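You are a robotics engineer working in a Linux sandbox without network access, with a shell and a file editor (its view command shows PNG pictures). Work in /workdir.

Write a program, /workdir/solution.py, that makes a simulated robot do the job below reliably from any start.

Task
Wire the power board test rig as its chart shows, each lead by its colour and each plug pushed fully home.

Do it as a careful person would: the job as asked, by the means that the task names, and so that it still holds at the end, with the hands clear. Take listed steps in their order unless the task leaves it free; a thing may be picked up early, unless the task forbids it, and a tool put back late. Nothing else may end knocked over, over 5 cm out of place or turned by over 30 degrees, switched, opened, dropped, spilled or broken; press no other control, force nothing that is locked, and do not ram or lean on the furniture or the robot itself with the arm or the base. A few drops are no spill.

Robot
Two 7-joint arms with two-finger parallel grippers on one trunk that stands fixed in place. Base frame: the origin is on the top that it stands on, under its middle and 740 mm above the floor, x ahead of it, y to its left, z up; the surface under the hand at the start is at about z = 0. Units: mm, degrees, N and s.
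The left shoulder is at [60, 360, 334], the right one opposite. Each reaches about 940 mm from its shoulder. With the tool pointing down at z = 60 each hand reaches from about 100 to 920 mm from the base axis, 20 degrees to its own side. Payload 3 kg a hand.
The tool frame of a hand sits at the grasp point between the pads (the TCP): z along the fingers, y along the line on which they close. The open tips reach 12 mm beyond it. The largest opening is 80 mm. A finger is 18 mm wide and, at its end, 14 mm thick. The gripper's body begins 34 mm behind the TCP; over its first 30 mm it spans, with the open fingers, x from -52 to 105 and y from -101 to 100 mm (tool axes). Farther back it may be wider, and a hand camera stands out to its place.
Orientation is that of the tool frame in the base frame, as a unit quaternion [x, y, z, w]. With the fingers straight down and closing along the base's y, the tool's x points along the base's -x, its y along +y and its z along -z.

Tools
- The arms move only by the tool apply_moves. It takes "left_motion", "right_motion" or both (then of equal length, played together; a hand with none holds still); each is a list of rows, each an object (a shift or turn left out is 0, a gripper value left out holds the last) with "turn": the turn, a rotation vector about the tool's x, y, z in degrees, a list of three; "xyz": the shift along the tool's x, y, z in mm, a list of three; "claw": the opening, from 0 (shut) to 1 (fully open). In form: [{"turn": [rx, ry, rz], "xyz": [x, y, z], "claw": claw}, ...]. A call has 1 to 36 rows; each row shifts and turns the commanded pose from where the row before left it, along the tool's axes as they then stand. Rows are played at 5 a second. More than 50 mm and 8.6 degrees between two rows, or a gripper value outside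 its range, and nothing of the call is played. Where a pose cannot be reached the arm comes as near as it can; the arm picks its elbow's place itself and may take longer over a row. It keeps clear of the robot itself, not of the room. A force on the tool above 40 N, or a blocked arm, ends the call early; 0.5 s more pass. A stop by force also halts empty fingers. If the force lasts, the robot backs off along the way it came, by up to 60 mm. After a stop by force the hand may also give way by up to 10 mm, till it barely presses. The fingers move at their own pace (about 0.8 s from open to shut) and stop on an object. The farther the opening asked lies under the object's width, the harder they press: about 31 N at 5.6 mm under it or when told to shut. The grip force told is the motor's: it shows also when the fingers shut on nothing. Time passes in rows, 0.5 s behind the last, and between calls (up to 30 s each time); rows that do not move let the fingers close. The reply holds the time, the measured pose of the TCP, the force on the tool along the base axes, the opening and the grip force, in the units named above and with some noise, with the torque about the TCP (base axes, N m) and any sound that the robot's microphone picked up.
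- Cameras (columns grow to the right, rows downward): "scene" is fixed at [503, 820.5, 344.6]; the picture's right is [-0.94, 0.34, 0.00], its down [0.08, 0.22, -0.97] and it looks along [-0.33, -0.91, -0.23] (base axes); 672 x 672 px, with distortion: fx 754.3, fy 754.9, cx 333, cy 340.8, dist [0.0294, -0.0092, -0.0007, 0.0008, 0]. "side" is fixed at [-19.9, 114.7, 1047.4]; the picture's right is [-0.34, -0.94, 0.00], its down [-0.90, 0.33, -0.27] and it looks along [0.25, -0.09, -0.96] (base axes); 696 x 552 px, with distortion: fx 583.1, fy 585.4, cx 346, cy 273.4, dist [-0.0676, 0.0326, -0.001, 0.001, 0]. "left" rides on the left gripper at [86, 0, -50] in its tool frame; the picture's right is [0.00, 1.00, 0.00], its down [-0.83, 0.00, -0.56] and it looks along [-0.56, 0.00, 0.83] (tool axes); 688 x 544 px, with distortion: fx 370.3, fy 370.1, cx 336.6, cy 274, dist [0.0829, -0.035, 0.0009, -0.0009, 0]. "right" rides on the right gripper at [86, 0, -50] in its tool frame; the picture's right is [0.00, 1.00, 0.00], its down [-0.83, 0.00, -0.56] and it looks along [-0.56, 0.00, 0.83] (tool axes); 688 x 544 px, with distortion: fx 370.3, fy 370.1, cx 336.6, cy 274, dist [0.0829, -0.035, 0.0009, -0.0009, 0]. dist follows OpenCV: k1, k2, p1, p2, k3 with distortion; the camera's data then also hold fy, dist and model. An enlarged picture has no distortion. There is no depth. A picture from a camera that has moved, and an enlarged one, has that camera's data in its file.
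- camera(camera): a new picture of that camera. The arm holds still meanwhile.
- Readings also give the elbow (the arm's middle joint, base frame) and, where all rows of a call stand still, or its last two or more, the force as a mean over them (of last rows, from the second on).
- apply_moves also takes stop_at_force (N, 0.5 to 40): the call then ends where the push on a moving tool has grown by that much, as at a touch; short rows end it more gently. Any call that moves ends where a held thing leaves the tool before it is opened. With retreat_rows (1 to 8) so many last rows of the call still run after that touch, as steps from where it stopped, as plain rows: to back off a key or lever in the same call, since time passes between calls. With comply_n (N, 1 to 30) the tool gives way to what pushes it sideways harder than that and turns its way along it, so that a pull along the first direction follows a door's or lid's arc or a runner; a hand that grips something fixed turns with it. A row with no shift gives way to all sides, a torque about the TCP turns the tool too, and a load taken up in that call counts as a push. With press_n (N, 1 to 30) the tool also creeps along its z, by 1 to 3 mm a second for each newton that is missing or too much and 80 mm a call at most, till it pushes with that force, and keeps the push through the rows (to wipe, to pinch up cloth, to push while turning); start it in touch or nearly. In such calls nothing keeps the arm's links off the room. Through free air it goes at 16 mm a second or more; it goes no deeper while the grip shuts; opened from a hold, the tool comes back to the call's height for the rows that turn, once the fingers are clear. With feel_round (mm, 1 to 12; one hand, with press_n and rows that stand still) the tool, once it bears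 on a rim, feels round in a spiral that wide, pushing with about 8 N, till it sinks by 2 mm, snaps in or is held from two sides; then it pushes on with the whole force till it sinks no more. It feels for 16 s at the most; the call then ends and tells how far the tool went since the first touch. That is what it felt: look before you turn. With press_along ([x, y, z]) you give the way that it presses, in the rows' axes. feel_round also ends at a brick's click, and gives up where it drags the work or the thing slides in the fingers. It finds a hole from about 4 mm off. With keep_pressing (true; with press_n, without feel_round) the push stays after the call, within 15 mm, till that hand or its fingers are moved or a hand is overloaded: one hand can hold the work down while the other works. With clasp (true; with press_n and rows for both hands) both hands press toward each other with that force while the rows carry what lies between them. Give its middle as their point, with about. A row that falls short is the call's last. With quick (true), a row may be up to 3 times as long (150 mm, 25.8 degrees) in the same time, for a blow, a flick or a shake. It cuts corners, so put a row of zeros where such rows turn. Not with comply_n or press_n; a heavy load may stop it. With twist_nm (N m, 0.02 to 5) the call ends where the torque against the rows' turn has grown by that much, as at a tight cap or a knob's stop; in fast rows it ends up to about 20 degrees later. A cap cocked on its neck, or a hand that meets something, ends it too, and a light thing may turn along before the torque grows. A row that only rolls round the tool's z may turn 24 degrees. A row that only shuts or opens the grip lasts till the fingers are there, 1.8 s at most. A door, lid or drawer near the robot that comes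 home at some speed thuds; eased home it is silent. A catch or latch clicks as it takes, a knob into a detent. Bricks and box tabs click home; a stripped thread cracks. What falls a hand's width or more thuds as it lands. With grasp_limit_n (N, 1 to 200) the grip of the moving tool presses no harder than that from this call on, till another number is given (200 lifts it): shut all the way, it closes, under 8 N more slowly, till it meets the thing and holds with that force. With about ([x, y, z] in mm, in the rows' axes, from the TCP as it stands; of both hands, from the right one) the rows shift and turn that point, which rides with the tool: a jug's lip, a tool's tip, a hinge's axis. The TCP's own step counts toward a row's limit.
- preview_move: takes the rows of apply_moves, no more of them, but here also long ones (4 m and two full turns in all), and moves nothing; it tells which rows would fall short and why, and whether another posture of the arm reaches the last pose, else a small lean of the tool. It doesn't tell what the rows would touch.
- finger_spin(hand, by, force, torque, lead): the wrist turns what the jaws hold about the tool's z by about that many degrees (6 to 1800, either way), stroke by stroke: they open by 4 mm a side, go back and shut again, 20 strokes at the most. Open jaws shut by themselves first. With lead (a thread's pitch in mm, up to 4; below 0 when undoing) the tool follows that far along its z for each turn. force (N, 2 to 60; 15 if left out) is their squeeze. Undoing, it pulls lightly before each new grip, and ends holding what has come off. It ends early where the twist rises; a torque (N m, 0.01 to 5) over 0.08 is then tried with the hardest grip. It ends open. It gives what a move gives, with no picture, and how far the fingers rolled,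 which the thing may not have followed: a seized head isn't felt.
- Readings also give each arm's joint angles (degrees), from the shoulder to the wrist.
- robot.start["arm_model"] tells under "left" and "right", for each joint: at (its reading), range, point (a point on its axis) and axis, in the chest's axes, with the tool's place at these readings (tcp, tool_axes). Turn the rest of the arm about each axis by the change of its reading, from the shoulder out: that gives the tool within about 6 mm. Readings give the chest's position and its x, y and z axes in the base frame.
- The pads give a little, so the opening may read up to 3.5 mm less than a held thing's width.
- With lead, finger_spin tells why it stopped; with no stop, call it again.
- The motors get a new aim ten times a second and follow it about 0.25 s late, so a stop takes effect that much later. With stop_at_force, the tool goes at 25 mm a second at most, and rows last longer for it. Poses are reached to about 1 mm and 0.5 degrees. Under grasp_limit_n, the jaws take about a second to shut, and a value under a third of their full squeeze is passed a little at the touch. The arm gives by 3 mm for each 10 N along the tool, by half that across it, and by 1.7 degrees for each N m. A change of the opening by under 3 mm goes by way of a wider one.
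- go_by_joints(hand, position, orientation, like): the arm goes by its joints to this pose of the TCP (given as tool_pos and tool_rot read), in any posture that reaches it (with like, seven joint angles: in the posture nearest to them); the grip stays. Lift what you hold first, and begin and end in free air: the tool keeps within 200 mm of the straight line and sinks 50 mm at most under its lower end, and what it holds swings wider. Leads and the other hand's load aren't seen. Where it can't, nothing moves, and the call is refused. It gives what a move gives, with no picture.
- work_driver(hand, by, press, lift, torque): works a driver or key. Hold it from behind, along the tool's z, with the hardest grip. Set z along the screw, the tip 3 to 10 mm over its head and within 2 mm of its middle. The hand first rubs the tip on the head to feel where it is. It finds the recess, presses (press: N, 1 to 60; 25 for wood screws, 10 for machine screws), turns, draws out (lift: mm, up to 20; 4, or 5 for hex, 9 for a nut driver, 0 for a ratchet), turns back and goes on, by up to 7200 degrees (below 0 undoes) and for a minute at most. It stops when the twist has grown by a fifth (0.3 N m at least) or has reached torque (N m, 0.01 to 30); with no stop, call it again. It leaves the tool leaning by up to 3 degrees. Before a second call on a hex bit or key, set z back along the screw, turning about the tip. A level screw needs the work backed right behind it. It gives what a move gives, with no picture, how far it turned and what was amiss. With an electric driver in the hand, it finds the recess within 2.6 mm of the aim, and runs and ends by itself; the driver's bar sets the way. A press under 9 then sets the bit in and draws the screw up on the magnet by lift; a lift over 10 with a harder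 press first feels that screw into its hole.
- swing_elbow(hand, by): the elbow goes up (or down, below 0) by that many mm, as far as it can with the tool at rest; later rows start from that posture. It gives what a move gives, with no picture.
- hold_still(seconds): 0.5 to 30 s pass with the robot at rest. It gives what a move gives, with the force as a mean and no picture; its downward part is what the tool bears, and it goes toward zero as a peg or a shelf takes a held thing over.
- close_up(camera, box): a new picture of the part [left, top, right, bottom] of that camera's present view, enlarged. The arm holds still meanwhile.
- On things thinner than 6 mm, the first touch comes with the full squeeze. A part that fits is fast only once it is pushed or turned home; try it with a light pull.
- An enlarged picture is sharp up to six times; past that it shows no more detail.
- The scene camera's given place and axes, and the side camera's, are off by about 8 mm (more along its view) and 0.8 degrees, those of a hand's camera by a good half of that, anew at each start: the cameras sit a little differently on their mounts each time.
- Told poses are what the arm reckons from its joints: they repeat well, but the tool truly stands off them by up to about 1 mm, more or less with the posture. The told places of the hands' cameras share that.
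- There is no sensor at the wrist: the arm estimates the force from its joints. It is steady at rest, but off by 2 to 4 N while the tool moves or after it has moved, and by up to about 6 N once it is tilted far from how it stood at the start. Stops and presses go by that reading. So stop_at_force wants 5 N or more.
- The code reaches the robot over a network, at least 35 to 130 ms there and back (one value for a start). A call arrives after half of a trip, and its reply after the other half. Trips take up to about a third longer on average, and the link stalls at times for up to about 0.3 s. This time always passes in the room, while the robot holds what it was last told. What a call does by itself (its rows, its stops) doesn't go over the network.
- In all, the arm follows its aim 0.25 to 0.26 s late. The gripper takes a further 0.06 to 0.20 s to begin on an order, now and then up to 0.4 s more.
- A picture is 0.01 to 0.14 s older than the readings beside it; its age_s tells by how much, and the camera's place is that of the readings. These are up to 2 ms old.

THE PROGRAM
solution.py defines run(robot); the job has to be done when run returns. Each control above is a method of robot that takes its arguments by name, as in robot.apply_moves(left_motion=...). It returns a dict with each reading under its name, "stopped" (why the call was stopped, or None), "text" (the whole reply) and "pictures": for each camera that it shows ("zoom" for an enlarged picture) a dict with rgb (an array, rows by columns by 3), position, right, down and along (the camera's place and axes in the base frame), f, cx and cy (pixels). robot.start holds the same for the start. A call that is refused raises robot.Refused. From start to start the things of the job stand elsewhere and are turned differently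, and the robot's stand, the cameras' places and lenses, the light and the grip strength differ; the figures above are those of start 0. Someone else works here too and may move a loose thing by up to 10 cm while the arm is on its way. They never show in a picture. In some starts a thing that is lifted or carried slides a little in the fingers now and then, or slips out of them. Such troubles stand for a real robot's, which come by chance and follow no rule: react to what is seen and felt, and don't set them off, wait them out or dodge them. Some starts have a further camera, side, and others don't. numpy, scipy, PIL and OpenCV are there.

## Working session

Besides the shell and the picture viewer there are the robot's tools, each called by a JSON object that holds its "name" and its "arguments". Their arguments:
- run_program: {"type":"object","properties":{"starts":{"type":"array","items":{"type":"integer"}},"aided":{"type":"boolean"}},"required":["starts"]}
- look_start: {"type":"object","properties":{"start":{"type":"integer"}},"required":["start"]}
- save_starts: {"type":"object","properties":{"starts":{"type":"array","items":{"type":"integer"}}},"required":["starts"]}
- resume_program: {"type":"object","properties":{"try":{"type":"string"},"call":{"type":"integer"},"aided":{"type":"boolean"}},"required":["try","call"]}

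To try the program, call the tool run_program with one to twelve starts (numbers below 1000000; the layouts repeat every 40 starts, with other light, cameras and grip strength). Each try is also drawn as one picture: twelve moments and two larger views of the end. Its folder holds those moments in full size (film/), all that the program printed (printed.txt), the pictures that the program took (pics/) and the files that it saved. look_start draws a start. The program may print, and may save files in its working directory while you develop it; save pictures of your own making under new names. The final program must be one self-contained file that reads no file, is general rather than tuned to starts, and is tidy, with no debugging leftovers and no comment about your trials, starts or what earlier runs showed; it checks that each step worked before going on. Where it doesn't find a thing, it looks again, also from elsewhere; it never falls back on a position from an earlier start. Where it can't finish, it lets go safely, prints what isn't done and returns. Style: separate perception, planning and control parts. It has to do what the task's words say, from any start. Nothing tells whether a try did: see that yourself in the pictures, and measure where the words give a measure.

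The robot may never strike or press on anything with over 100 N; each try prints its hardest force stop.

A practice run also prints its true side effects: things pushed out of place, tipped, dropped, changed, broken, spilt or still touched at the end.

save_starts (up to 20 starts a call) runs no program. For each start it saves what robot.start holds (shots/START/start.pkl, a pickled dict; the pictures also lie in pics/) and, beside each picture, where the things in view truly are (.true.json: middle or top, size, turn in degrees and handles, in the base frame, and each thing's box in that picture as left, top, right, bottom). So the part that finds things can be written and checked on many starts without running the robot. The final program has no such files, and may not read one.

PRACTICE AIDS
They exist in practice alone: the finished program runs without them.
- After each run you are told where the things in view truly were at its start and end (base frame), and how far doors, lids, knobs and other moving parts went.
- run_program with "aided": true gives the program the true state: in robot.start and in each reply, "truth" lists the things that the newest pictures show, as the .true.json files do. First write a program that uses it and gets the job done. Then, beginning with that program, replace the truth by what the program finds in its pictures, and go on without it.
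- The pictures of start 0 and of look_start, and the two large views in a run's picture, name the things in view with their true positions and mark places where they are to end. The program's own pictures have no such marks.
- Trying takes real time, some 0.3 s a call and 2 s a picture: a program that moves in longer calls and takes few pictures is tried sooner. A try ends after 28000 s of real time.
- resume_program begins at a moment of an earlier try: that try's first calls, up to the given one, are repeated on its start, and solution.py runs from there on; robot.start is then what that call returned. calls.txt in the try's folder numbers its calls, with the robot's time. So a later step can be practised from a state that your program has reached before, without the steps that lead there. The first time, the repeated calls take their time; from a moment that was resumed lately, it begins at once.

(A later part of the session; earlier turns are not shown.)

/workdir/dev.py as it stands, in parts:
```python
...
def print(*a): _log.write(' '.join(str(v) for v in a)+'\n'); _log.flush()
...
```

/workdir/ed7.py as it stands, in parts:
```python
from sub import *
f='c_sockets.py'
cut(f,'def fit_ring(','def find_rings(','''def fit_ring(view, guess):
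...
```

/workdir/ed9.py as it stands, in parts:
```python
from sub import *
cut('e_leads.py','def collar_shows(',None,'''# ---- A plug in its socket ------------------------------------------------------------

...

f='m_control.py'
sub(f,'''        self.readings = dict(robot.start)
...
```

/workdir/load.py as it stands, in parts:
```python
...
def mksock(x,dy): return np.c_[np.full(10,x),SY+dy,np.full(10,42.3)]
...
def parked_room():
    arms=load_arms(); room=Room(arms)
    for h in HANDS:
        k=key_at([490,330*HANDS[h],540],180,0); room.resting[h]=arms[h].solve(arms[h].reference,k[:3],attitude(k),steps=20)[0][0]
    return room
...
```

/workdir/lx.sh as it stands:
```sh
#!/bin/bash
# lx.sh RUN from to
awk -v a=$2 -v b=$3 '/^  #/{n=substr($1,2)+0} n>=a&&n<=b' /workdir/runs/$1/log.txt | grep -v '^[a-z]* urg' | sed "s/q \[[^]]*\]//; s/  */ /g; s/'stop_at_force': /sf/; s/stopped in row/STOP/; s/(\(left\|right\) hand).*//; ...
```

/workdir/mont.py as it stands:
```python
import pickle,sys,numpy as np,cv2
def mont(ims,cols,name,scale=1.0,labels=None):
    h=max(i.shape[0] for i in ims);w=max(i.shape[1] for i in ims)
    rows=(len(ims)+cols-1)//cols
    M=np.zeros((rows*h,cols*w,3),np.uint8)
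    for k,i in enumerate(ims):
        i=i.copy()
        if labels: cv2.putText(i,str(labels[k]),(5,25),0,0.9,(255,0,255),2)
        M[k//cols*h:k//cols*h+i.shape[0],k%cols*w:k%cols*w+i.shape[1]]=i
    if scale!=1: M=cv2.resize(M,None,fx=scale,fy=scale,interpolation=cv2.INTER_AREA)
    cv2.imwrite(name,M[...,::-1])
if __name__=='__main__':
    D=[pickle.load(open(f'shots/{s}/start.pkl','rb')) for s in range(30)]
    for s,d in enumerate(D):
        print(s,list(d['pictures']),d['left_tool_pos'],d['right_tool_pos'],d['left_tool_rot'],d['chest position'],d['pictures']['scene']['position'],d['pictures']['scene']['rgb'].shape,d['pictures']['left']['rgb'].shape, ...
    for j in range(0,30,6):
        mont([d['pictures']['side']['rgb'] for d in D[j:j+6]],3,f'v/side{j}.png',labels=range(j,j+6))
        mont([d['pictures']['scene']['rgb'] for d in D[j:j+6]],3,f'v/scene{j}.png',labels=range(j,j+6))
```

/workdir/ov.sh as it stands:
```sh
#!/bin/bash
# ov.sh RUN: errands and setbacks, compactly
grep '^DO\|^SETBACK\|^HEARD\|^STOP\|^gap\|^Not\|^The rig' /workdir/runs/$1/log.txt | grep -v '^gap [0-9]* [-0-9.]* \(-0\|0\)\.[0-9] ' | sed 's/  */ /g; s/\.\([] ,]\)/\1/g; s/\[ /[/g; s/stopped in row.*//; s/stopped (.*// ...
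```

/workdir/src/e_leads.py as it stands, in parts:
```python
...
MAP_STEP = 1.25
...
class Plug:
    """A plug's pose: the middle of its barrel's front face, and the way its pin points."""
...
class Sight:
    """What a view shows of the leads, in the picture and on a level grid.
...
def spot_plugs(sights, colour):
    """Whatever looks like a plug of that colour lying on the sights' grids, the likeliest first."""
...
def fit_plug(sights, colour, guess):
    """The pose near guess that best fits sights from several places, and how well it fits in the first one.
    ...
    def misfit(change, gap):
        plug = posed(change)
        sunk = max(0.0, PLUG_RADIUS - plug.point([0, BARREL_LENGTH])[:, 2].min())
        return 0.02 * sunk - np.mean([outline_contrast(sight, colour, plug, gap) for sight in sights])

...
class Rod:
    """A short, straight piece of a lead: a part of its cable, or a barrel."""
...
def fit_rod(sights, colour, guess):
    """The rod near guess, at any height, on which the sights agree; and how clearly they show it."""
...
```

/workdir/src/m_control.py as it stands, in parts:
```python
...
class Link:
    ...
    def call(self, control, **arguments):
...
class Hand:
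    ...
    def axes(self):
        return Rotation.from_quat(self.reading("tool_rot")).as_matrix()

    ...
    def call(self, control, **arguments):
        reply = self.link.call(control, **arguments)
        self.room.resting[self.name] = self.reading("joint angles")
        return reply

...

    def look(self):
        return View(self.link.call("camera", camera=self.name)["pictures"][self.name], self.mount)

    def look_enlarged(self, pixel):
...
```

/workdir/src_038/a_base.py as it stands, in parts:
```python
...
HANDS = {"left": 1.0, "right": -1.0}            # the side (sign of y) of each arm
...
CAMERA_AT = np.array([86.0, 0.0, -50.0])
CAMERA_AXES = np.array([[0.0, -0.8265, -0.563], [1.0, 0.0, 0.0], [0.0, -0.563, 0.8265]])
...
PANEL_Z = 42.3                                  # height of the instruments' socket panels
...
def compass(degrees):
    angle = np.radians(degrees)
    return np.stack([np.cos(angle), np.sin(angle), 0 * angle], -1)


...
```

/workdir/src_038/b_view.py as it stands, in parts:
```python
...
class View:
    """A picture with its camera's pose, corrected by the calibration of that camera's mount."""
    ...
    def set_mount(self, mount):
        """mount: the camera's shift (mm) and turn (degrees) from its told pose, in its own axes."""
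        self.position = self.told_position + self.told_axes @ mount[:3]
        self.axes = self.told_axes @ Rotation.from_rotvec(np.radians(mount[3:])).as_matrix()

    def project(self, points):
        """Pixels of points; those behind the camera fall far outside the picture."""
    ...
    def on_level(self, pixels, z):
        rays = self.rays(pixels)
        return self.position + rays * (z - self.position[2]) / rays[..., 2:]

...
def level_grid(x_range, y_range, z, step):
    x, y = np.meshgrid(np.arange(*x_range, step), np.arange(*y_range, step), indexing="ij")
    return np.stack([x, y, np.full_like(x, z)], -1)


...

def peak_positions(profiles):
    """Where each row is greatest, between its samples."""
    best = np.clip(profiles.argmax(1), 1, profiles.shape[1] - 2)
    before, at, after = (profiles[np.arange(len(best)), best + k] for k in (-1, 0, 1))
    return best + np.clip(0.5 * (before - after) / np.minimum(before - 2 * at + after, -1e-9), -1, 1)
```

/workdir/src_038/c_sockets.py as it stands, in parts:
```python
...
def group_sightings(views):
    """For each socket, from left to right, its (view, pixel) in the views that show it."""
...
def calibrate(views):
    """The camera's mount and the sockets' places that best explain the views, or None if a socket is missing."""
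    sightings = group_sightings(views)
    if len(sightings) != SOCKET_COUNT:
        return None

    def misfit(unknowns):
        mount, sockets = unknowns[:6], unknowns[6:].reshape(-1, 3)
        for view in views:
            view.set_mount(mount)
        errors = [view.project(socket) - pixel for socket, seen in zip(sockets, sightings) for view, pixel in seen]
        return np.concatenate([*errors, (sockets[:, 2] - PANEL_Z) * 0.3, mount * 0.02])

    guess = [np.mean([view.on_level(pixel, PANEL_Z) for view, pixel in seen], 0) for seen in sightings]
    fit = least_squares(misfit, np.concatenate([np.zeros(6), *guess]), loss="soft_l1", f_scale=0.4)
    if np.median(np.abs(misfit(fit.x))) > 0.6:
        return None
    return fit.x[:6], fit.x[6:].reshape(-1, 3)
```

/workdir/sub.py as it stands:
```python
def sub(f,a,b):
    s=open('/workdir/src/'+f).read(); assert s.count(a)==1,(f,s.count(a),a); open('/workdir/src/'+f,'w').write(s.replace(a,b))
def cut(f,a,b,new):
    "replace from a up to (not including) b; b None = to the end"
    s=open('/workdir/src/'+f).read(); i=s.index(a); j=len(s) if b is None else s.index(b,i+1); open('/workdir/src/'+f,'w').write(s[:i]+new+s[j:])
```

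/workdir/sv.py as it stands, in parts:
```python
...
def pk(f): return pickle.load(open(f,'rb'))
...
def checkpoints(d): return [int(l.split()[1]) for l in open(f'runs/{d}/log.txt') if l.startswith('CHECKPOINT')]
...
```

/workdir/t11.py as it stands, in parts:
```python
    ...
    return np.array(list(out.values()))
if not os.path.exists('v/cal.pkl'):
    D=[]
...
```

```bash
cd /workdir && cat > t25.py <<'E'
from sv import *
def calviews(d,h):
    cams=[int(l.split()[0][1:]) for l in open(f'runs/{d}/log.txt').read().split('CHECKPOINT')[0].splitlines() if ' camera '+h in l]
    cams=cams[-4:] if h=='left' else cams[:4]
    P=[pk(f'runs/{d}/p{n}.pkl')['pictures'][h] for n in cams]
    return [View(p) for p in P],P
if __name__=='__main__':
  for d in sys.argv[1:]:
    for h in HANDS:
        V,P=calviews(d,h); G=group_sightings(V); m,S=calibrate(V)
        print(d,h,m,[round(p.get('age_s',-1),2) for p in P],P[0]['f'],P[0]['dist']); print(S.T)
        for v in V:
            print('  ',np.array([v.project(s)-px for s,g in zip(S,G) for vv,px in g if vv is v]).T.round(1).tolist())
E
python3 t25.py 038_start5 038_start19; python3 - <<'E'
import pickle,glob
T=pickle.load(open('runs/038_start5/p11.pkl','rb'))['truth']
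for t in T: print({k:v for k,v in t.items() if k in('name','centre','top','size','yaw','handles')})
E
```

```text
038_start5 left [-2.07 -7.15 11.17 -0.05  0.47  1.65] [0.11, 0.12, 0.1, 0.12] 370.3 [ 0.08 -0.04  0.   -0.    0.  ]
[[ 314.69  313.72  311.48  310.21  308.    306.91  305.62  304.53  302.32  300.92]
 [ 282.3   238.69  160.62  116.86   45.65    7.67  -30.25  -68.24 -138.33 -181.34]
 [  42.41   41.52   40.85   39.94   39.54   39.58   39.39   39.61   40.73   41.61]]
   [[0.3, 0.2, 0.1, -0.1, -0.2, -0.2, -0.2, -0.2, -0.1, 0.0], [-0.2, 0.0, -0.1, -0.0, -0.0, -0.0, -0.0, -0.1, -0.1, -0.2]]
   [[0.1, -0.1, -0.5, -0.5, -0.6, -0.4, -0.2, -0.4, -0.2, 0.1], [-0.9, -0.8, -0.5, -0.2, -0.0, -0.0, -0.0, -0.0, -0.1, -0.3]]
   [[-0.7, -0.1, -0.1, 0.1, 0.2, 0.3, 0.2, 0.2, 0.1, -0.2], [-0.8, -0.3, -0.1, 0.0, 0.0, -0.0, -0.0, 0.0, 0.0, -0.1]]
   [[-0.1, 0.2, 0.6, 0.5, 0.4, 0.3, 0.3, 0.2, 0.0, 0.0], [0.8, 0.9, 1.1, 0.8, 0.8, 0.8, 0.8, 1.0, 1.3, 1.5]]
038_start5 right [-2.26 -1.2   4.04 -0.16  0.06 -1.45] [0.1, 0.12, 0.12, 0.12] 370.3 [ 0.08 -0.04  0.   -0.    0.  ]
[[ 301.37  302.33  303.77  304.59  305.99  306.74  307.47  308.21  309.57  310.43]
 [ 281.48  237.41  159.22  114.86   43.51    5.41  -32.71  -70.78 -141.85 -185.9 ]
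 [  41.9    41.87   41.64   41.74   42.48   42.5    42.67   43.     43.62   43.71]]
   [[0.1, -0.0, -0.2, -0.1, -0.1, -0.2, -0.1, -0.0, 0.0, 0.0], [-0.2, -0.1, -0.1, -0.0, 0.0, 0.0, 0.1, 0.1, 0.1, 0.1]]
   [[-0.4, -0.0, 0.1, 0.1, 0.2, 0.4, 0.5, 0.4, 0.3, 0.3], [-0.5, -0.3, -0.1, -0.1, 0.1, 0.1, 0.2, 0.2, 0.3, 0.4]]
   [[-0.5, -0.4, -0.2, -0.1, 0.0, -0.0, 0.0, 0.1, 0.1, 0.1], [0.1, -0.0, 0.0, 0.2, 0.0, 0.0, -0.1, -0.2, -0.2, -0.3]]
   [[0.3, 0.2, 0.1, -0.1, -0.2, -0.2, -0.1, -0.2, -0.1, 0.0], [0.3, 0.2, 0.2, 0.0, -0.1, -0.1, -0.1, -0.0, -0.1, -0.1]]
038_start19 left [  3.03   0.89 -13.88   0.01   0.14   0.07] [0.11, 0.12, 0.11, 0.13] 370.3 [ 0.08 -0.04  0.   -0.    0.  ]
[[ 308.92  308.87  308.39  308.13  307.71  307.53  307.36  307.19  306.79  306.57]
 [ 231.08  187.29  109.36   65.5    -5.42  -43.42  -81.17 -119.39 -190.24 -234.24]
 [  42.32   41.88   42.16   42.12   42.31   42.24   42.19   41.95   42.34   42.34]]
   [[0.1, 0.1, 0.1, -0.0, 0.0, -0.0, -0.1, -0.1, -0.1, -0.1], [-0.1, 0.0, -0.1, -0.0, -0.0, -0.1, 0.0, 0.0, -0.0, -0.1]]
   [[0.1, 0.0, -0.1, -0.1, -0.1, -0.1, 0.1, -0.0, -0.0, 0.1], [-0.0, -0.1, -0.0, -0.0, 0.0, 0.0, -0.0, 0.0, 0.0, -0.0]]
   [[0.1, 0.1, 0.1, 0.0, 0.1, 0.0, -0.0, 0.1, -0.0, -0.2], [-0.3, -0.2, -0.1, -0.0, -0.0, -0.0, -0.1, 0.0, 0.1, 0.1]]
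   [[-0.1, -0.0, 0.0, 0.1, 0.1, 0.1, 0.1, 0.0, -0.0, -0.0], [0.3, 0.2, 0.3, 0.1, 0.0, 0.1, 0.1, 0.1, -0.1, -0.1]]
038_start19 right [ 5.23 -1.89  4.81 -0.24 -0.08 -0.66] [0.12, 0.13, 0.14, 0.14] 370.3 [ 0.08 -0.04  0.   -0.    0.  ]
[[ 305.79  306.21  306.81  307.24  307.78  308.13  308.47  308.77  309.38  309.77]
 [ 231.77  187.92  110.11   66.17   -4.66  -42.52  -80.41 -118.22 -188.98 -232.74]
 [  42.12   42.01   42.07   42.14   42.38   42.48   42.5    42.66   42.82   42.94]]
   [[0.2, 0.1, -0.0, -0.1, -0.1, -0.2, -0.2, -0.1, -0.1, -0.1], [-0.1, 0.0, -0.0, -0.0, -0.1, -0.0, -0.1, -0.1, -0.1, -0.2]]
   [[-0.1, 0.0, 0.1, 0.1, 0.2, 0.3, 0.2, 0.3, 0.1, 0.1], [-0.1, -0.1, -0.0, 0.1, 0.1, 0.1, 0.1, 0.1, 0.1, 0.1]]
   [[0.1, 0.1, 0.1, 0.1, 0.1, 0.0, -0.0, -0.1, -0.1, -0.2], [-0.4, -0.4, -0.2, -0.2, -0.1, -0.1, -0.0, -0.1, 0.1, 0.0]]
   [[0.0, -0.0, 0.0, 0.0, -0.1, -0.1, -0.1, -0.1, -0.1, -0.1], [0.6, 0.5, 0.4, 0.3, 0.2, 0.1, 0.1, 0.1, -0.1, -0.1]]
{'name': 'red test lead', 'centre': [140.0, 48.0, 2.0]}
{'name': 'red banana plug', 'centre': [147.0, 200.0, 6.0], 'size': [11.0, 11.0, 46.0], 'yaw': -8.0}
{'name': 'red banana plug', 'centre': [133.0, -103.0, 6.0], 'size': [11.0, 11.0, 46.0], 'yaw': -8.0}
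{'name': 'yellow test lead', 'centre': [190.0, 186.0, 2.0]}
{'name': 'yellow banana plug', 'centre': [192.0, 338.0, 6.0], 'size': [11.0, 11.0, 46.0], 'yaw': -5.0}
{'name': 'yellow banana plug', 'centre': [189.0, 34.0, 6.0], 'size': [11.0, 11.0, 46.0], 'yaw': -6.0}
{'name': 'black test lead', 'centre': [246.0, 33.0, 2.0]}
{'name': 'black banana plug', 'centre': [229.0, 239.0, 6.0], 'size': [11.0, 11.0, 46.0], 'yaw': 2.0}
{'name': 'black banana plug', 'centre': [264.0, -173.0, 6.0], 'size': [11.0, 11.0, 46.0], 'yaw': 2.0}
{'name': 'blue test lead', 'centre': [175.0, -123.0, 2.0]}
{'name': 'blue banana plug', 'centre': [160.0, 28.0, 6.0], 'size': [11.0, 11.0, 46.0], 'yaw': 1.0}
{'name': 'blue banana plug', 'centre': [191.0, -275.0, 6.0], 'size': [11.0, 11.0, 46.0], 'yaw': 1.0}
{'name': 'green test lead', 'centre': [207.0, 11.0, 2.0]}
{'name': 'green banana plug', 'centre': [224.0, 162.0, 6.0], 'size': [11.0, 11.0, 46.0], 'yaw': -11.0}
{'name': 'green banana plug', 'centre': [191.0, -140.0, 6.0], 'size': [11.0, 11.0, 46.0], 'yaw': -11.0}
{'name': 'wiring chart', 'centre': [548.0, 84.0, 133.0], 'size': [420.0, 193.0, 265.0], 'yaw': -91.0}
```

```bash
cd /workdir && cat > t26.py <<'E'
from sv import *
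import re
for d in sorted(glob.glob('runs/038_*')+glob.glob('runs/024_*')):
    d=d[5:]
    try: S=pk(f'runs/{d}/state{checkpoints(d)[0]}.pkl')
    except Exception: continue
    out=[]
    for h in HANDS:
        s=S['_hands'][h]['sockets']; out+=[np.degrees(np.polyfit(s[:,1],s[:,0],1)[0]),np.degrees(np.polyfit(s[:,1],s[:,2],1)[0]),s[0,1]-s[-1,1]]
    # true row from seated plugs
    pts={}
    for f in glob.glob(f'runs/{d}/p*.pkl')[::6]:
        for t in pk(f).get('truth',[]):
            if 'banana' in t['name'] and abs(t['centre'][2]-49)<0.6 and abs(t['centre'][0]-s[:,0].mean())<12: pts[int(np.abs(s[:,1]-t['centre'][1]).argmin())]=t['centre']
    P=np.array([pts[k] for k in sorted(pts)])
    mv=[];L=open(f'runs/{d}/log.txt').read().split('CHECKPOINT')[0].splitlines()
    for a,b in zip(L,L[1:]):
        if 'camera' in b and 'go_by' in a:
            p=pk(f'runs/{d}/p{b.split()[0][1:]}.pkl')['pictures'][b.split()[2]]; v=View(p); tool=v.axes@CAMERA_AXES.T
            mv.append(np.linalg.norm(v.position-tool@CAMERA_AT-np.array(eval(re.search(r'\[.*?\]',a)[0]))))
    print('%-12s'%d,'L yaw %5.2f tilt %5.2f len %.1f | R yaw %5.2f tilt %5.2f len %.1f'%tuple(out),'| true yaw %5.2f n %d'%(np.degrees(np.polyfit(P[:,1],P[:,0],1)[0]),len(P)),'moved',np.round([np.mean(mv),np.max(mv)],1),'age',p['age_s'])
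E
python3 t26.py
```

```text
024_start1   L yaw  0.67 tilt  0.06 len 466.8 | R yaw  0.50 tilt  0.04 len 466.1 | true yaw -0.00 n 10 moved [1.1 1.6] age 0.023
024_start10  L yaw  0.66 tilt  0.10 len 466.5 | R yaw  0.13 tilt  0.04 len 465.4 | true yaw -0.00 n 9 moved [1.  1.1] age 0.047
024_start11  L yaw -0.01 tilt  0.02 len 467.4 | R yaw -0.09 tilt -0.05 len 467.4 | true yaw  0.00 n 8 moved [0.7 1. ] age 0.03
024_start15  L yaw  0.12 tilt -0.05 len 466.9 | R yaw  0.64 tilt  0.03 len 465.8 | true yaw  0.00 n 9 moved [1.  1.4] age 0.036
024_start2   L yaw -0.24 tilt -0.05 len 465.1 | R yaw  0.36 tilt  0.01 len 466.3 | true yaw -0.00 n 8 moved [0.9 1. ] age 0.018
024_start20  L yaw -0.08 tilt -0.00 len 466.1 | R yaw -0.23 tilt -0.00 len 466.2 | true yaw  0.00 n 9 moved [0.9 1.3] age 0.036
024_start27  L yaw  0.20 tilt -0.04 len 466.1 | R yaw -0.66 tilt -0.13 len 465.7 | true yaw -0.00 n 10 moved [1.  1.4] age 0.048
024_start4   L yaw  0.35 tilt  0.04 len 466.8 | R yaw  0.49 tilt  0.09 len 465.8 | true yaw  0.00 n 9 moved [1.  1.4] age 0.047
038_start1   L yaw  0.58 tilt  0.10 len 467.7 | R yaw  0.35 tilt  0.07 len 464.4 | true yaw -0.00 n 10 moved [1.  1.4] age 0.019
038_start10  L yaw  0.24 tilt  0.03 len 467.3 | R yaw -0.38 tilt  0.01 len 464.5 | true yaw -0.00 n 9 moved [1.  1.2] age 0.045Traceback (most recent call last):
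  File "/workdir/t26.py", line 21, in <module>
    print('%-12s'%d,'L yaw %5.2f tilt %5.2f len %.1f | R yaw %5.2f tilt %5.2f len %.1f'%tuple(out),'| true yaw %5.2f n %d'%(np.degrees(np.polyfit(P[:,1],P[:,0],1)[0]),len(P)),'moved',np.round([np.mean(mv),np.max(mv)],1),'age',p['age_s'])
                                                                                                                                                  ~^^^^^
IndexError: too many indices for array: array is 1-dimensional, but 2 were indexed
```

```bash
cd /workdir && cat > t27.py <<'E'
from t25 import *
from multiprocessing import Pool
import os
D=[d[5:] for d in sorted(glob.glob('runs/038_*')+glob.glob('runs/024_*'))]
def prep(d):
    try:
        out=[]
        S=pk(f'runs/{d}/state{checkpoints(d)[0]}.pkl')
        for h in HANDS:
            V,P=calviews(d,h); G=group_sightings(V)
            if len(G)!=10: continue
            for v in V: v.image=v.image[:2,:2]
            out.append((d,h,[vars(v) for v in V],[[(V.index(v),px) for v,px in g] for g in G]))
        return out
    except Exception as e: print(d,e); return []
if not os.path.exists('v/cal.pkl'):
    with Pool(2) as P: pickle.dump(sum(P.map(prep,D),[]),open('v/cal.pkl','wb'))
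C=pk('v/cal.pkl')
def cal(vs,G,wz,wx,wm):
    views=[]
    for a in vs: v=View.__new__(View); vars(v).update(a); views.append(v)
    idx=[(np.array([k for k,g in enumerate(G) for j,px in g if j==i]),np.array([px for g in G for j,px in g if j==i])) for i in range(len(views))]
    def misfit(u):
        m,S=u[:6],u[6:].reshape(-1,3)
        for v in views: v.set_mount(m)
        return np.concatenate([*[(v.project(S[k])-px).ravel() for v,(k,px) in zip(views,idx)],(S[:,2]-PANEL_Z)*wz,(S[:,0]-S[:,0].mean())*wx,m*wm])
    g=[np.mean([views[j].on_level(px,PANEL_Z) for j,px in s],0) for s in G]
    f=least_squares(misfit,np.concatenate([np.zeros(6),*g]),loss='soft_l1',f_scale=0.4); return f.x[:6],f.x[6:].reshape(-1,3)
def ev(o):
    E=[];M=[]
    for d,h,vs,G in C:
        m,S=cal(vs,G,*o); T=mksock(307.7 if S[:,0].mean()<330 else 357.7,50*np.round((S[:,1].mean()-SY.mean())/50)); E.append(S-T); M.append(m)
    E=np.array(E); w=np.abs(E).max(1)
    return f'{o[:2]} {np.round(o[2],2)} rms {np.sqrt((E**2).mean((0,1)))} worst {w.max(0)} 2nd {np.sort(w,0)[-3]} mean {E.mean((0,1))} mount sd {np.std(M,0)}'
if __name__=='__main__':
    A=np.array([1/4,1/4,1/8,1/.45,1/.45,1/.45])
    with Pool(2) as P: print('\n'.join(P.map(ev,[(0.3,0,0.02),(0.3,0,A*0.3),(0.3,0,A),(0.3,0.3,0.02),(0.3,0.3,A*0.3),(0.3,1,A*0.3),(1,1,A*0.3),(1,1,A*0.1),(1,0.5,A*0.2),(1,1,A)])))
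E
time python3 t27.py
```

```text
multiprocessing.pool.RemoteTraceback: 
"""
Traceback (most recent call last):
  File "/workdir/t27.py", line 31, in ev
    for d,h,vs,G in C:
        ^^^^^^^^
ValueError: too many values to unpack (expected 4)
"""

The above exception was the direct cause of the following exception:

Traceback (most recent call last):
  File "/workdir/t27.py", line 37, in <module>
    with Pool(2) as P: print('\n'.join(P.map(ev,[(0.3,0,0.02),(0.3,0,A*0.3),(0.3,0,A),(0.3,0.3,0.02),(0.3,0.3,A*0.3),(0.3,1,A*0.3),(1,1,A*0.3),(1,1,A*0.1),(1,0.5,A*0.2),(1,1,A)])))
                                       ~~~~~^^^^^^^^^^^^^^^^^^^^^^^^^^^^^^^^^^^^^^^^^^^^^^^^^^^^^^^^^^^^^^^^^^^^^^^^^^^^^^^^^^^^^^^^^^^^^^^^^^^^^^^^^^^^^^^^^^^^^^^^^^^^^^^^^^^^^^
ValueError: too many values to unpack (expected 4)

real	0m0.714s
user	0m0.786s
sys	0m0.071s
```

```bash
cd /workdir && sed -i "s#v/cal.pkl#v/cal2.pkl#g" t27.py && time python3 t27.py
```

```text
024_start5 list index out of range
024_start19 list index out of range
(0.3, 0) 0.02 rms [1.58 0.83 0.52] worst [6.99 3.29 2.91] 2nd [5.32 2.87 1.41] mean [0.08 0.22 0.05] mount sd [2.55 2.72 6.71 0.23 0.35 0.56]
(0.3, 0) [0.08 0.08 0.04 0.67 0.67 0.67] rms [1.38 0.83 0.51] worst [6.14 3.11 2.78] 2nd [4.37 2.72 1.29] mean [0.08 0.22 0.05] mount sd [2.49 2.65 6.5  0.22 0.34 0.45]
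(0.3, 0) [0.25 0.25 0.12 2.22 2.22 2.22] rms [1.05 1.01 0.49] worst [3.65 3.44 2.49] 2nd [2.77 2.79 1.35] mean [0.08 0.22 0.05] mount sd [2.26 2.42 5.22 0.19 0.31 0.16]
(0.3, 0.3) 0.02 rms [0.73 0.83 0.5 ] worst [2.31 3.21 2.73] 2nd [1.53 2.79 1.34] mean [0.08 0.22 0.04] mount sd [2.52 2.71 6.72 0.23 0.34 0.3 ]
(0.3, 0.3) [0.08 0.08 0.04 0.67 0.67 0.67] rms [0.73 0.82 0.5 ] worst [2.18 3.08 2.64] 2nd [1.61 2.28 1.34] mean [0.08 0.22 0.04] mount sd [2.47 2.64 6.48 0.22 0.34 0.29]
(0.3, 1) [0.08 0.08 0.04 0.67 0.67 0.67] rms [0.69 0.82 0.49] worst [1.69 3.05 2.58] 2nd [1.25 2.26 1.32] mean [0.08 0.22 0.04] mount sd [2.47 2.63 6.48 0.22 0.33 0.31]
(1, 1) [0.08 0.08 0.04 0.67 0.67 0.67] rms [0.69 0.83 0.06] worst [1.71 3.03 0.24] 2nd [1.25 2.44 0.17] mean [0.09 0.22 0.01] mount sd [2.47 2.51 6.42 0.22 0.34 0.31]
(1, 1) [0.02 0.02 0.01 0.22 0.22 0.22] rms [0.69 0.83 0.06] worst [1.71 3.18 0.24] 2nd [1.25 2.46 0.17] mean [0.09 0.22 0.01] mount sd [2.52 2.56 6.72 0.22 0.34 0.31]
(1, 0.5) [0.05 0.05 0.02 0.44 0.44 0.44] rms [0.7  0.83 0.06] worst [1.82 3.12 0.23] 2nd [1.34 2.45 0.17] mean [0.09 0.22 0.01] mount sd [2.5  2.54 6.59 0.22 0.34 0.3 ]
(1, 1) [0.25 0.25 0.12 2.22 2.22 2.22] rms [0.69 1.05 0.06] worst [1.69 4.3  0.22] 2nd [1.28 3.04 0.17] mean [0.09 0.22 0.01] mount sd [2.26 2.33 5.16 0.2  0.3  0.3 ]
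real	0m52.003s
user	1m18.309s
sys	0m8.557s
```

```bash
cd /workdir && cat > /tmp/p.py <<'E'
from sub import *
sub('c_sockets.py','''    """The camera's mount and the sockets' places that best explain the views, or None if a socket is missing."""
''','''    """The camera's mount and the sockets' places that best explain the views, or None if a socket is missing.

    What the views leave open is settled by a small mount error and by a row that is level and faces the robot.
    """
''')
sub('c_sockets.py','''        return np.concatenate([*errors, (sockets[:, 2] - PANEL_Z) * 0.3, mount * 0.02])''','''        return np.concatenate([*errors, (sockets[:, 2] - PANEL_Z) * 0.6, (sockets[:, 0] - sockets[:, 0].mean()) * 0.5,
                               mount * (0.06, 0.06, 0.03, 0.6, 0.6, 0.6)])''')
sub('m_control.py','''    def look(self):
''','''    def look(self):
        self.call("hold_still", seconds=0.5)    # the arm settles, and a picture is a little older than its pose
''')
E
python3 /tmp/p.py; ./ov.sh 038_start10 130 | tail -32; ./lx.sh 038_start10 638 656
```

```text
148 green plug left 0.67 [294 -275] s 7 at [294 -252 13 90 0] to [288 -219 71 180 -10]
185 green plug left 0.87 [265 -5] s 9 at [273 -26 13 -70 0] to [288 -334 71 180 -10]
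225 yellow plug left 0.95 [240 -211] s 4 at [240 -189 13 90 0] to [288 -105 71 180 -10]
261 yellow plug right 0.95 [239 100] s 3 at [250 81 13 -60 0] to [288 -34 71 -180 -10]
298 red plug right 0.86 [180 101] s 0 at [184 80 15 -80 -10] to [289 132 72 -180 -20]
334 red plug left 0.81 [188 -39] s 2 at [202 -22 13 50 0] to [287 10 71 180 -10]
372 blue drag left 0.56 [208 -319] at [194 -211 14 90 15] to [219 -68 20 90 15]
392 blue plug left 0.93 [214 -180] s 8 at [214 -158 13 90 0] to [288 -290 71 180 -10]
432 blue drag left 0.92 [195 -142] at [209 -145 12 170 0] to [224 -171 18 170 0]
449 blue drag left 0.96 [204 -169] at [218 -166 12 -170 0] to [223 -137 18 -170 0]
STOP 459 
  ! 459 drag>take_hold>make_sure_of_hold the fingers stand 14.0 mm apart, which is not what they should hold
466 blue drag left 0.89 [201 -164] at [246 -162 12 170 0] to [231 -188 18 170 0]
483 blue drag left 0.95 [185 -190] at [199 -188 12 -170 0] to [204 -158 18 -170 0]
501 blue drag left 0.96 [189 -158] at [203 -158 12 180 0] to [226 -138 18 180 0]
518 blue drag left 0.85 [210 -134] at [224 -136 12 170 0] to [201 -155 18 170 0]
535 blue drag left 0.68 [185 -150] at [276 -175 12 150 0] to [261 -149 18 150 0]
552 blue drag left 0.73 [182 -114] at [194 -121 12 150 0] to [217 -101 18 150 0]
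569 blue plug right 0.88 [209 -97] s 6 at [225 -110 15 -40 -10] to [290 -181 72 -180 -20]
  ! 584 plug_in>carry there is no way to the socket from here
593 blue drag left 0.65 [210 -92] at [220 -101 12 140 0] to [198 -120 18 140 0]
610 blue drag left 0.51 [185 -108] at [232 -149 12 140 0] to [210 -129 18 140 0]
STOP 619 
  ! 619 drag>take_hold>make_sure_of_hold the fingers stand 14.3 mm apart, which is not what they should hold
641 blue unplug left -0.10 [358 -290] s 8 at [358 -290 71 180 -6] to [229 90 50 180 -6]
HEARD 647 pop
HEARD 653 thud, thud
gap 679 -291.0 None 0.93 []
  ! 706 choose no loose plug can be got at
  ! 752 choose no loose plug can be got at
  ! 798 choose no loose plug can be got at
Not done: the blue plug of socket 7 from the left is not in; the blue plug of socket 9 from the left is not in.
 #638 camera left
 #639 go_by l 0 [268.7, 287.3, 292.8] F [0.8, -2.8, -2.3] w 20.3
 #640 camera left
 #641 go_by l 0 [489.9, 330.8, 540.0] F [-0.9, -1.0, -2.8] w 20.3
DO 641 blue unplug left m -0.10/0.00 plug [ 358. -290.] s 8 at [ 358. -290. 71. 180. -6.] to [229. 90. 50. 180. -6.]
 #642 l 1 [489.7, 330.5, 539.9] F [-0.3, -1.0, -1.9] w 20.3
 #643 go_by l 0 [365.2, -133.8, 311.5] F [1.3, -0.6, -1.2] w 20.3
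 #644 go_by l 0 [328.1, -289.8, 225.2] F [0.7, -0.4, -1.1] w 20.3
 #645 l 24 {sf18.0} [357.8, -290.0, 70.3] F [-0.9, 0.0, -0.6] w 20.3
 #646 l 2 {'grasp_limit_n': 200.0} [357.8, -290.0, 70.5] F [0.6, 0.8, -0.7] w 10.8
 #647 l 11 [357.7, -289.7, 110.3] F [0.8, -1.1, -2.4] w 10.5 pop
HEARD 647 pop
 #648 l 36 {sf18.0} [243.7, -18.5, 95.1] F [1.0, -1.2, -1.5] w 10.5
 #649 l 11 {sf18.0} [230.0, 87.8, 88.5] F [-0.4, -2.5, -2.2] w 10.5
 #650 l 8 {sf6} [229.9, 88.3, 50.4] F [0.5, 1.4, -0.9] w 10.5
 #651 l 1 [229.9, 88.4, 50.4] F [0.1, 0.4, -0.8] w 19.6
 #652 l 25 {sf9.0} [230.4, 88.2, 339.4] F [-0.1, -0.8, -2.8] w 19.6
 #653 go_by l 0 [490.5, 330.5, 539.5] F [0.4, -1.0, -3.1] w 19.6 thud, thud
HEARD 653 thud, thud
 #654 go_by r 0 [450.2, -48.5, 396.5] F [0.4, -2.3, -0.1] w 19.9
 #655 go_by r 0 [205.8, 130.9, 258.8] F [0.3, -3.2, 2.5] w 19.9
 #656 camera right
```

```bash
cd /workdir && ./lx.sh 038_start5 372 392 | grep -v '^ #.* l [0-9]'; cat > t28.py <<'E'
from t25 import *
from mont import mont
d='038_start5'; S=pk(f'runs/{d}/state{checkpoints(d)[0]}.pkl'); room=parked_room(); vars(room).update({k:v for k,v in S['_room'].items() if k!='resting'})
m,_=calibrate(calviews(d,'left')[0]); print(m)
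ims=[]
for a,b,place,g in ((68,71,[250,-184,5.5],Plug(np.array([250,-184,5.5]),compass(-90))),(229,232,[234,-142,5.5],Plug(np.array([234,-142,5.5]),compass(-110))),(375,378,[236,-42,2.2],Rod(np.array([236,-42,2.2]),120,2.2)),(388,391,[214,-6,2.2],Rod(np.array([214,-6,2.2]),110,2.2))):
    place=np.array(place); grid = level_grid(place[0] + np.array([-70, 70]), place[1] + np.array([-70, 70]), place[2], MAP_STEP)
    sights=[Sight(View(pk(f'runs/{d}/p{n}.pkl')['pictures']['left'],m),grid,room.solid_distance) for n in (b,a)]
    if isinstance(g,Plug):
        near=spot_plugs(sights[:1],'black'); print(near[:1]); print(fit_plug(sights,'black',(near+[g])[0]))
    else: print(fit_rod(sights,'black',g))
    for s in sights: ims+=[s.view.image[60:460,120:560].astype(np.uint8),np.repeat((s.shares[60:460,120:560,4:]*255).astype(np.uint8),3,2)]
mont([cv2.resize(i,(352,320)) for i in ims],4,'v/a.png')
E
python3 t28.py
```

```text
DO 372 black drag left m 0.78/0.78 plug [275. -92.] s None at [236. -42. 12. 120. 0.] to [227. 12. 18. 120. 0.]
 #375 camera left
 #378 camera left
rod [237.1 -42. 2.2] 120 [0.9 0.5 0. ] 0.24
SETBACK 378 drag>find_hold the black lead is not where it was seen
CHECKPOINT 380 [7, 9] t 835.2 cpu 62
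 #382 camera left
 #384 camera left
DO 385 black drag left m 0.69/0.69 plug [275. -91.] s None at [214. -6. 12. 110. 0.] to [228. 73. 18. 110. 0.]
 #388 camera left
 #391 camera left
rod [219.4 -4.2 2.2] 94 [5.6 2.1 0. ] 0.33
SETBACK 391 drag>find_hold the black lead is not where it was seen
[-2.58 -5.    9.33  0.2   0.52 -0.01]
[Plug(front=array([ 250.  , -182.75,    5.5 ]), direction=array([-0., -1.,  0.]))]
(Plug(front=array([ 252.  , -179.54,    5.5 ]), direction=array([ 0.1, -1. ,  0. ])), np.float32(0.8045046))
[Plug(front=array([ 231.37, -138.6 ,    5.5 ]), direction=array([-0.34, -0.94,  0.  ]))]
(Plug(front=array([ 232.36, -134.48,    5.5 ]), direction=array([-0.37, -0.93,  0.  ])), np.float32(0.76802796))
(Rod(middle=array([235.13, -42.5 ,   2.2 ]), heading=np.int64(128), radius=2.2), np.float32(0.68056065))
(Rod(middle=array([217.76,  -4.63,   2.2 ]), heading=np.int64(110), radius=2.2), np.float32(0.9619115))
```

View /workdir/v/a.png

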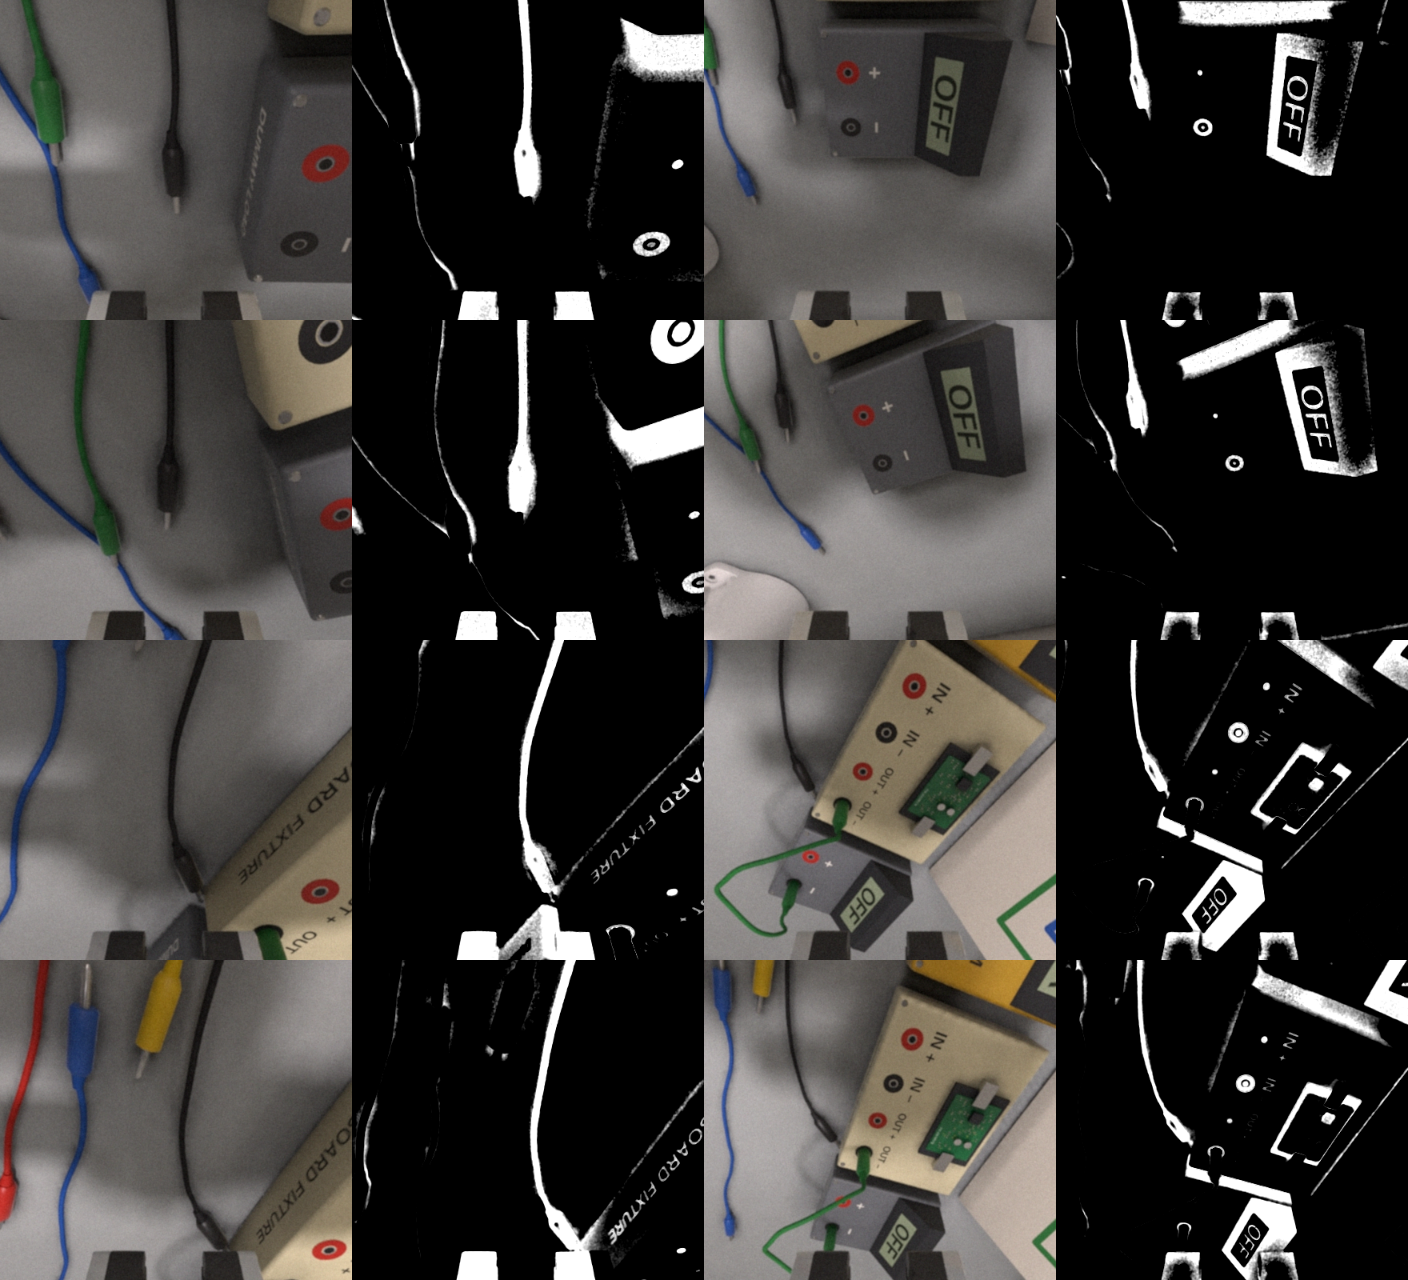

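```bash
cd /workdir && cat > /tmp/p.py <<'E'
from sub import *
sub('e_leads.py','return 0.02 * sunk - ','return 0.1 * sunk - ')
cut('b_view.py','\n\ndef peak_positions',None,'')
E
python3 /tmp/p.py; grep -n peak_positions src/*.py; ./mk.sh e2.py; cp -r src src_039
```

```text
(no output)
```

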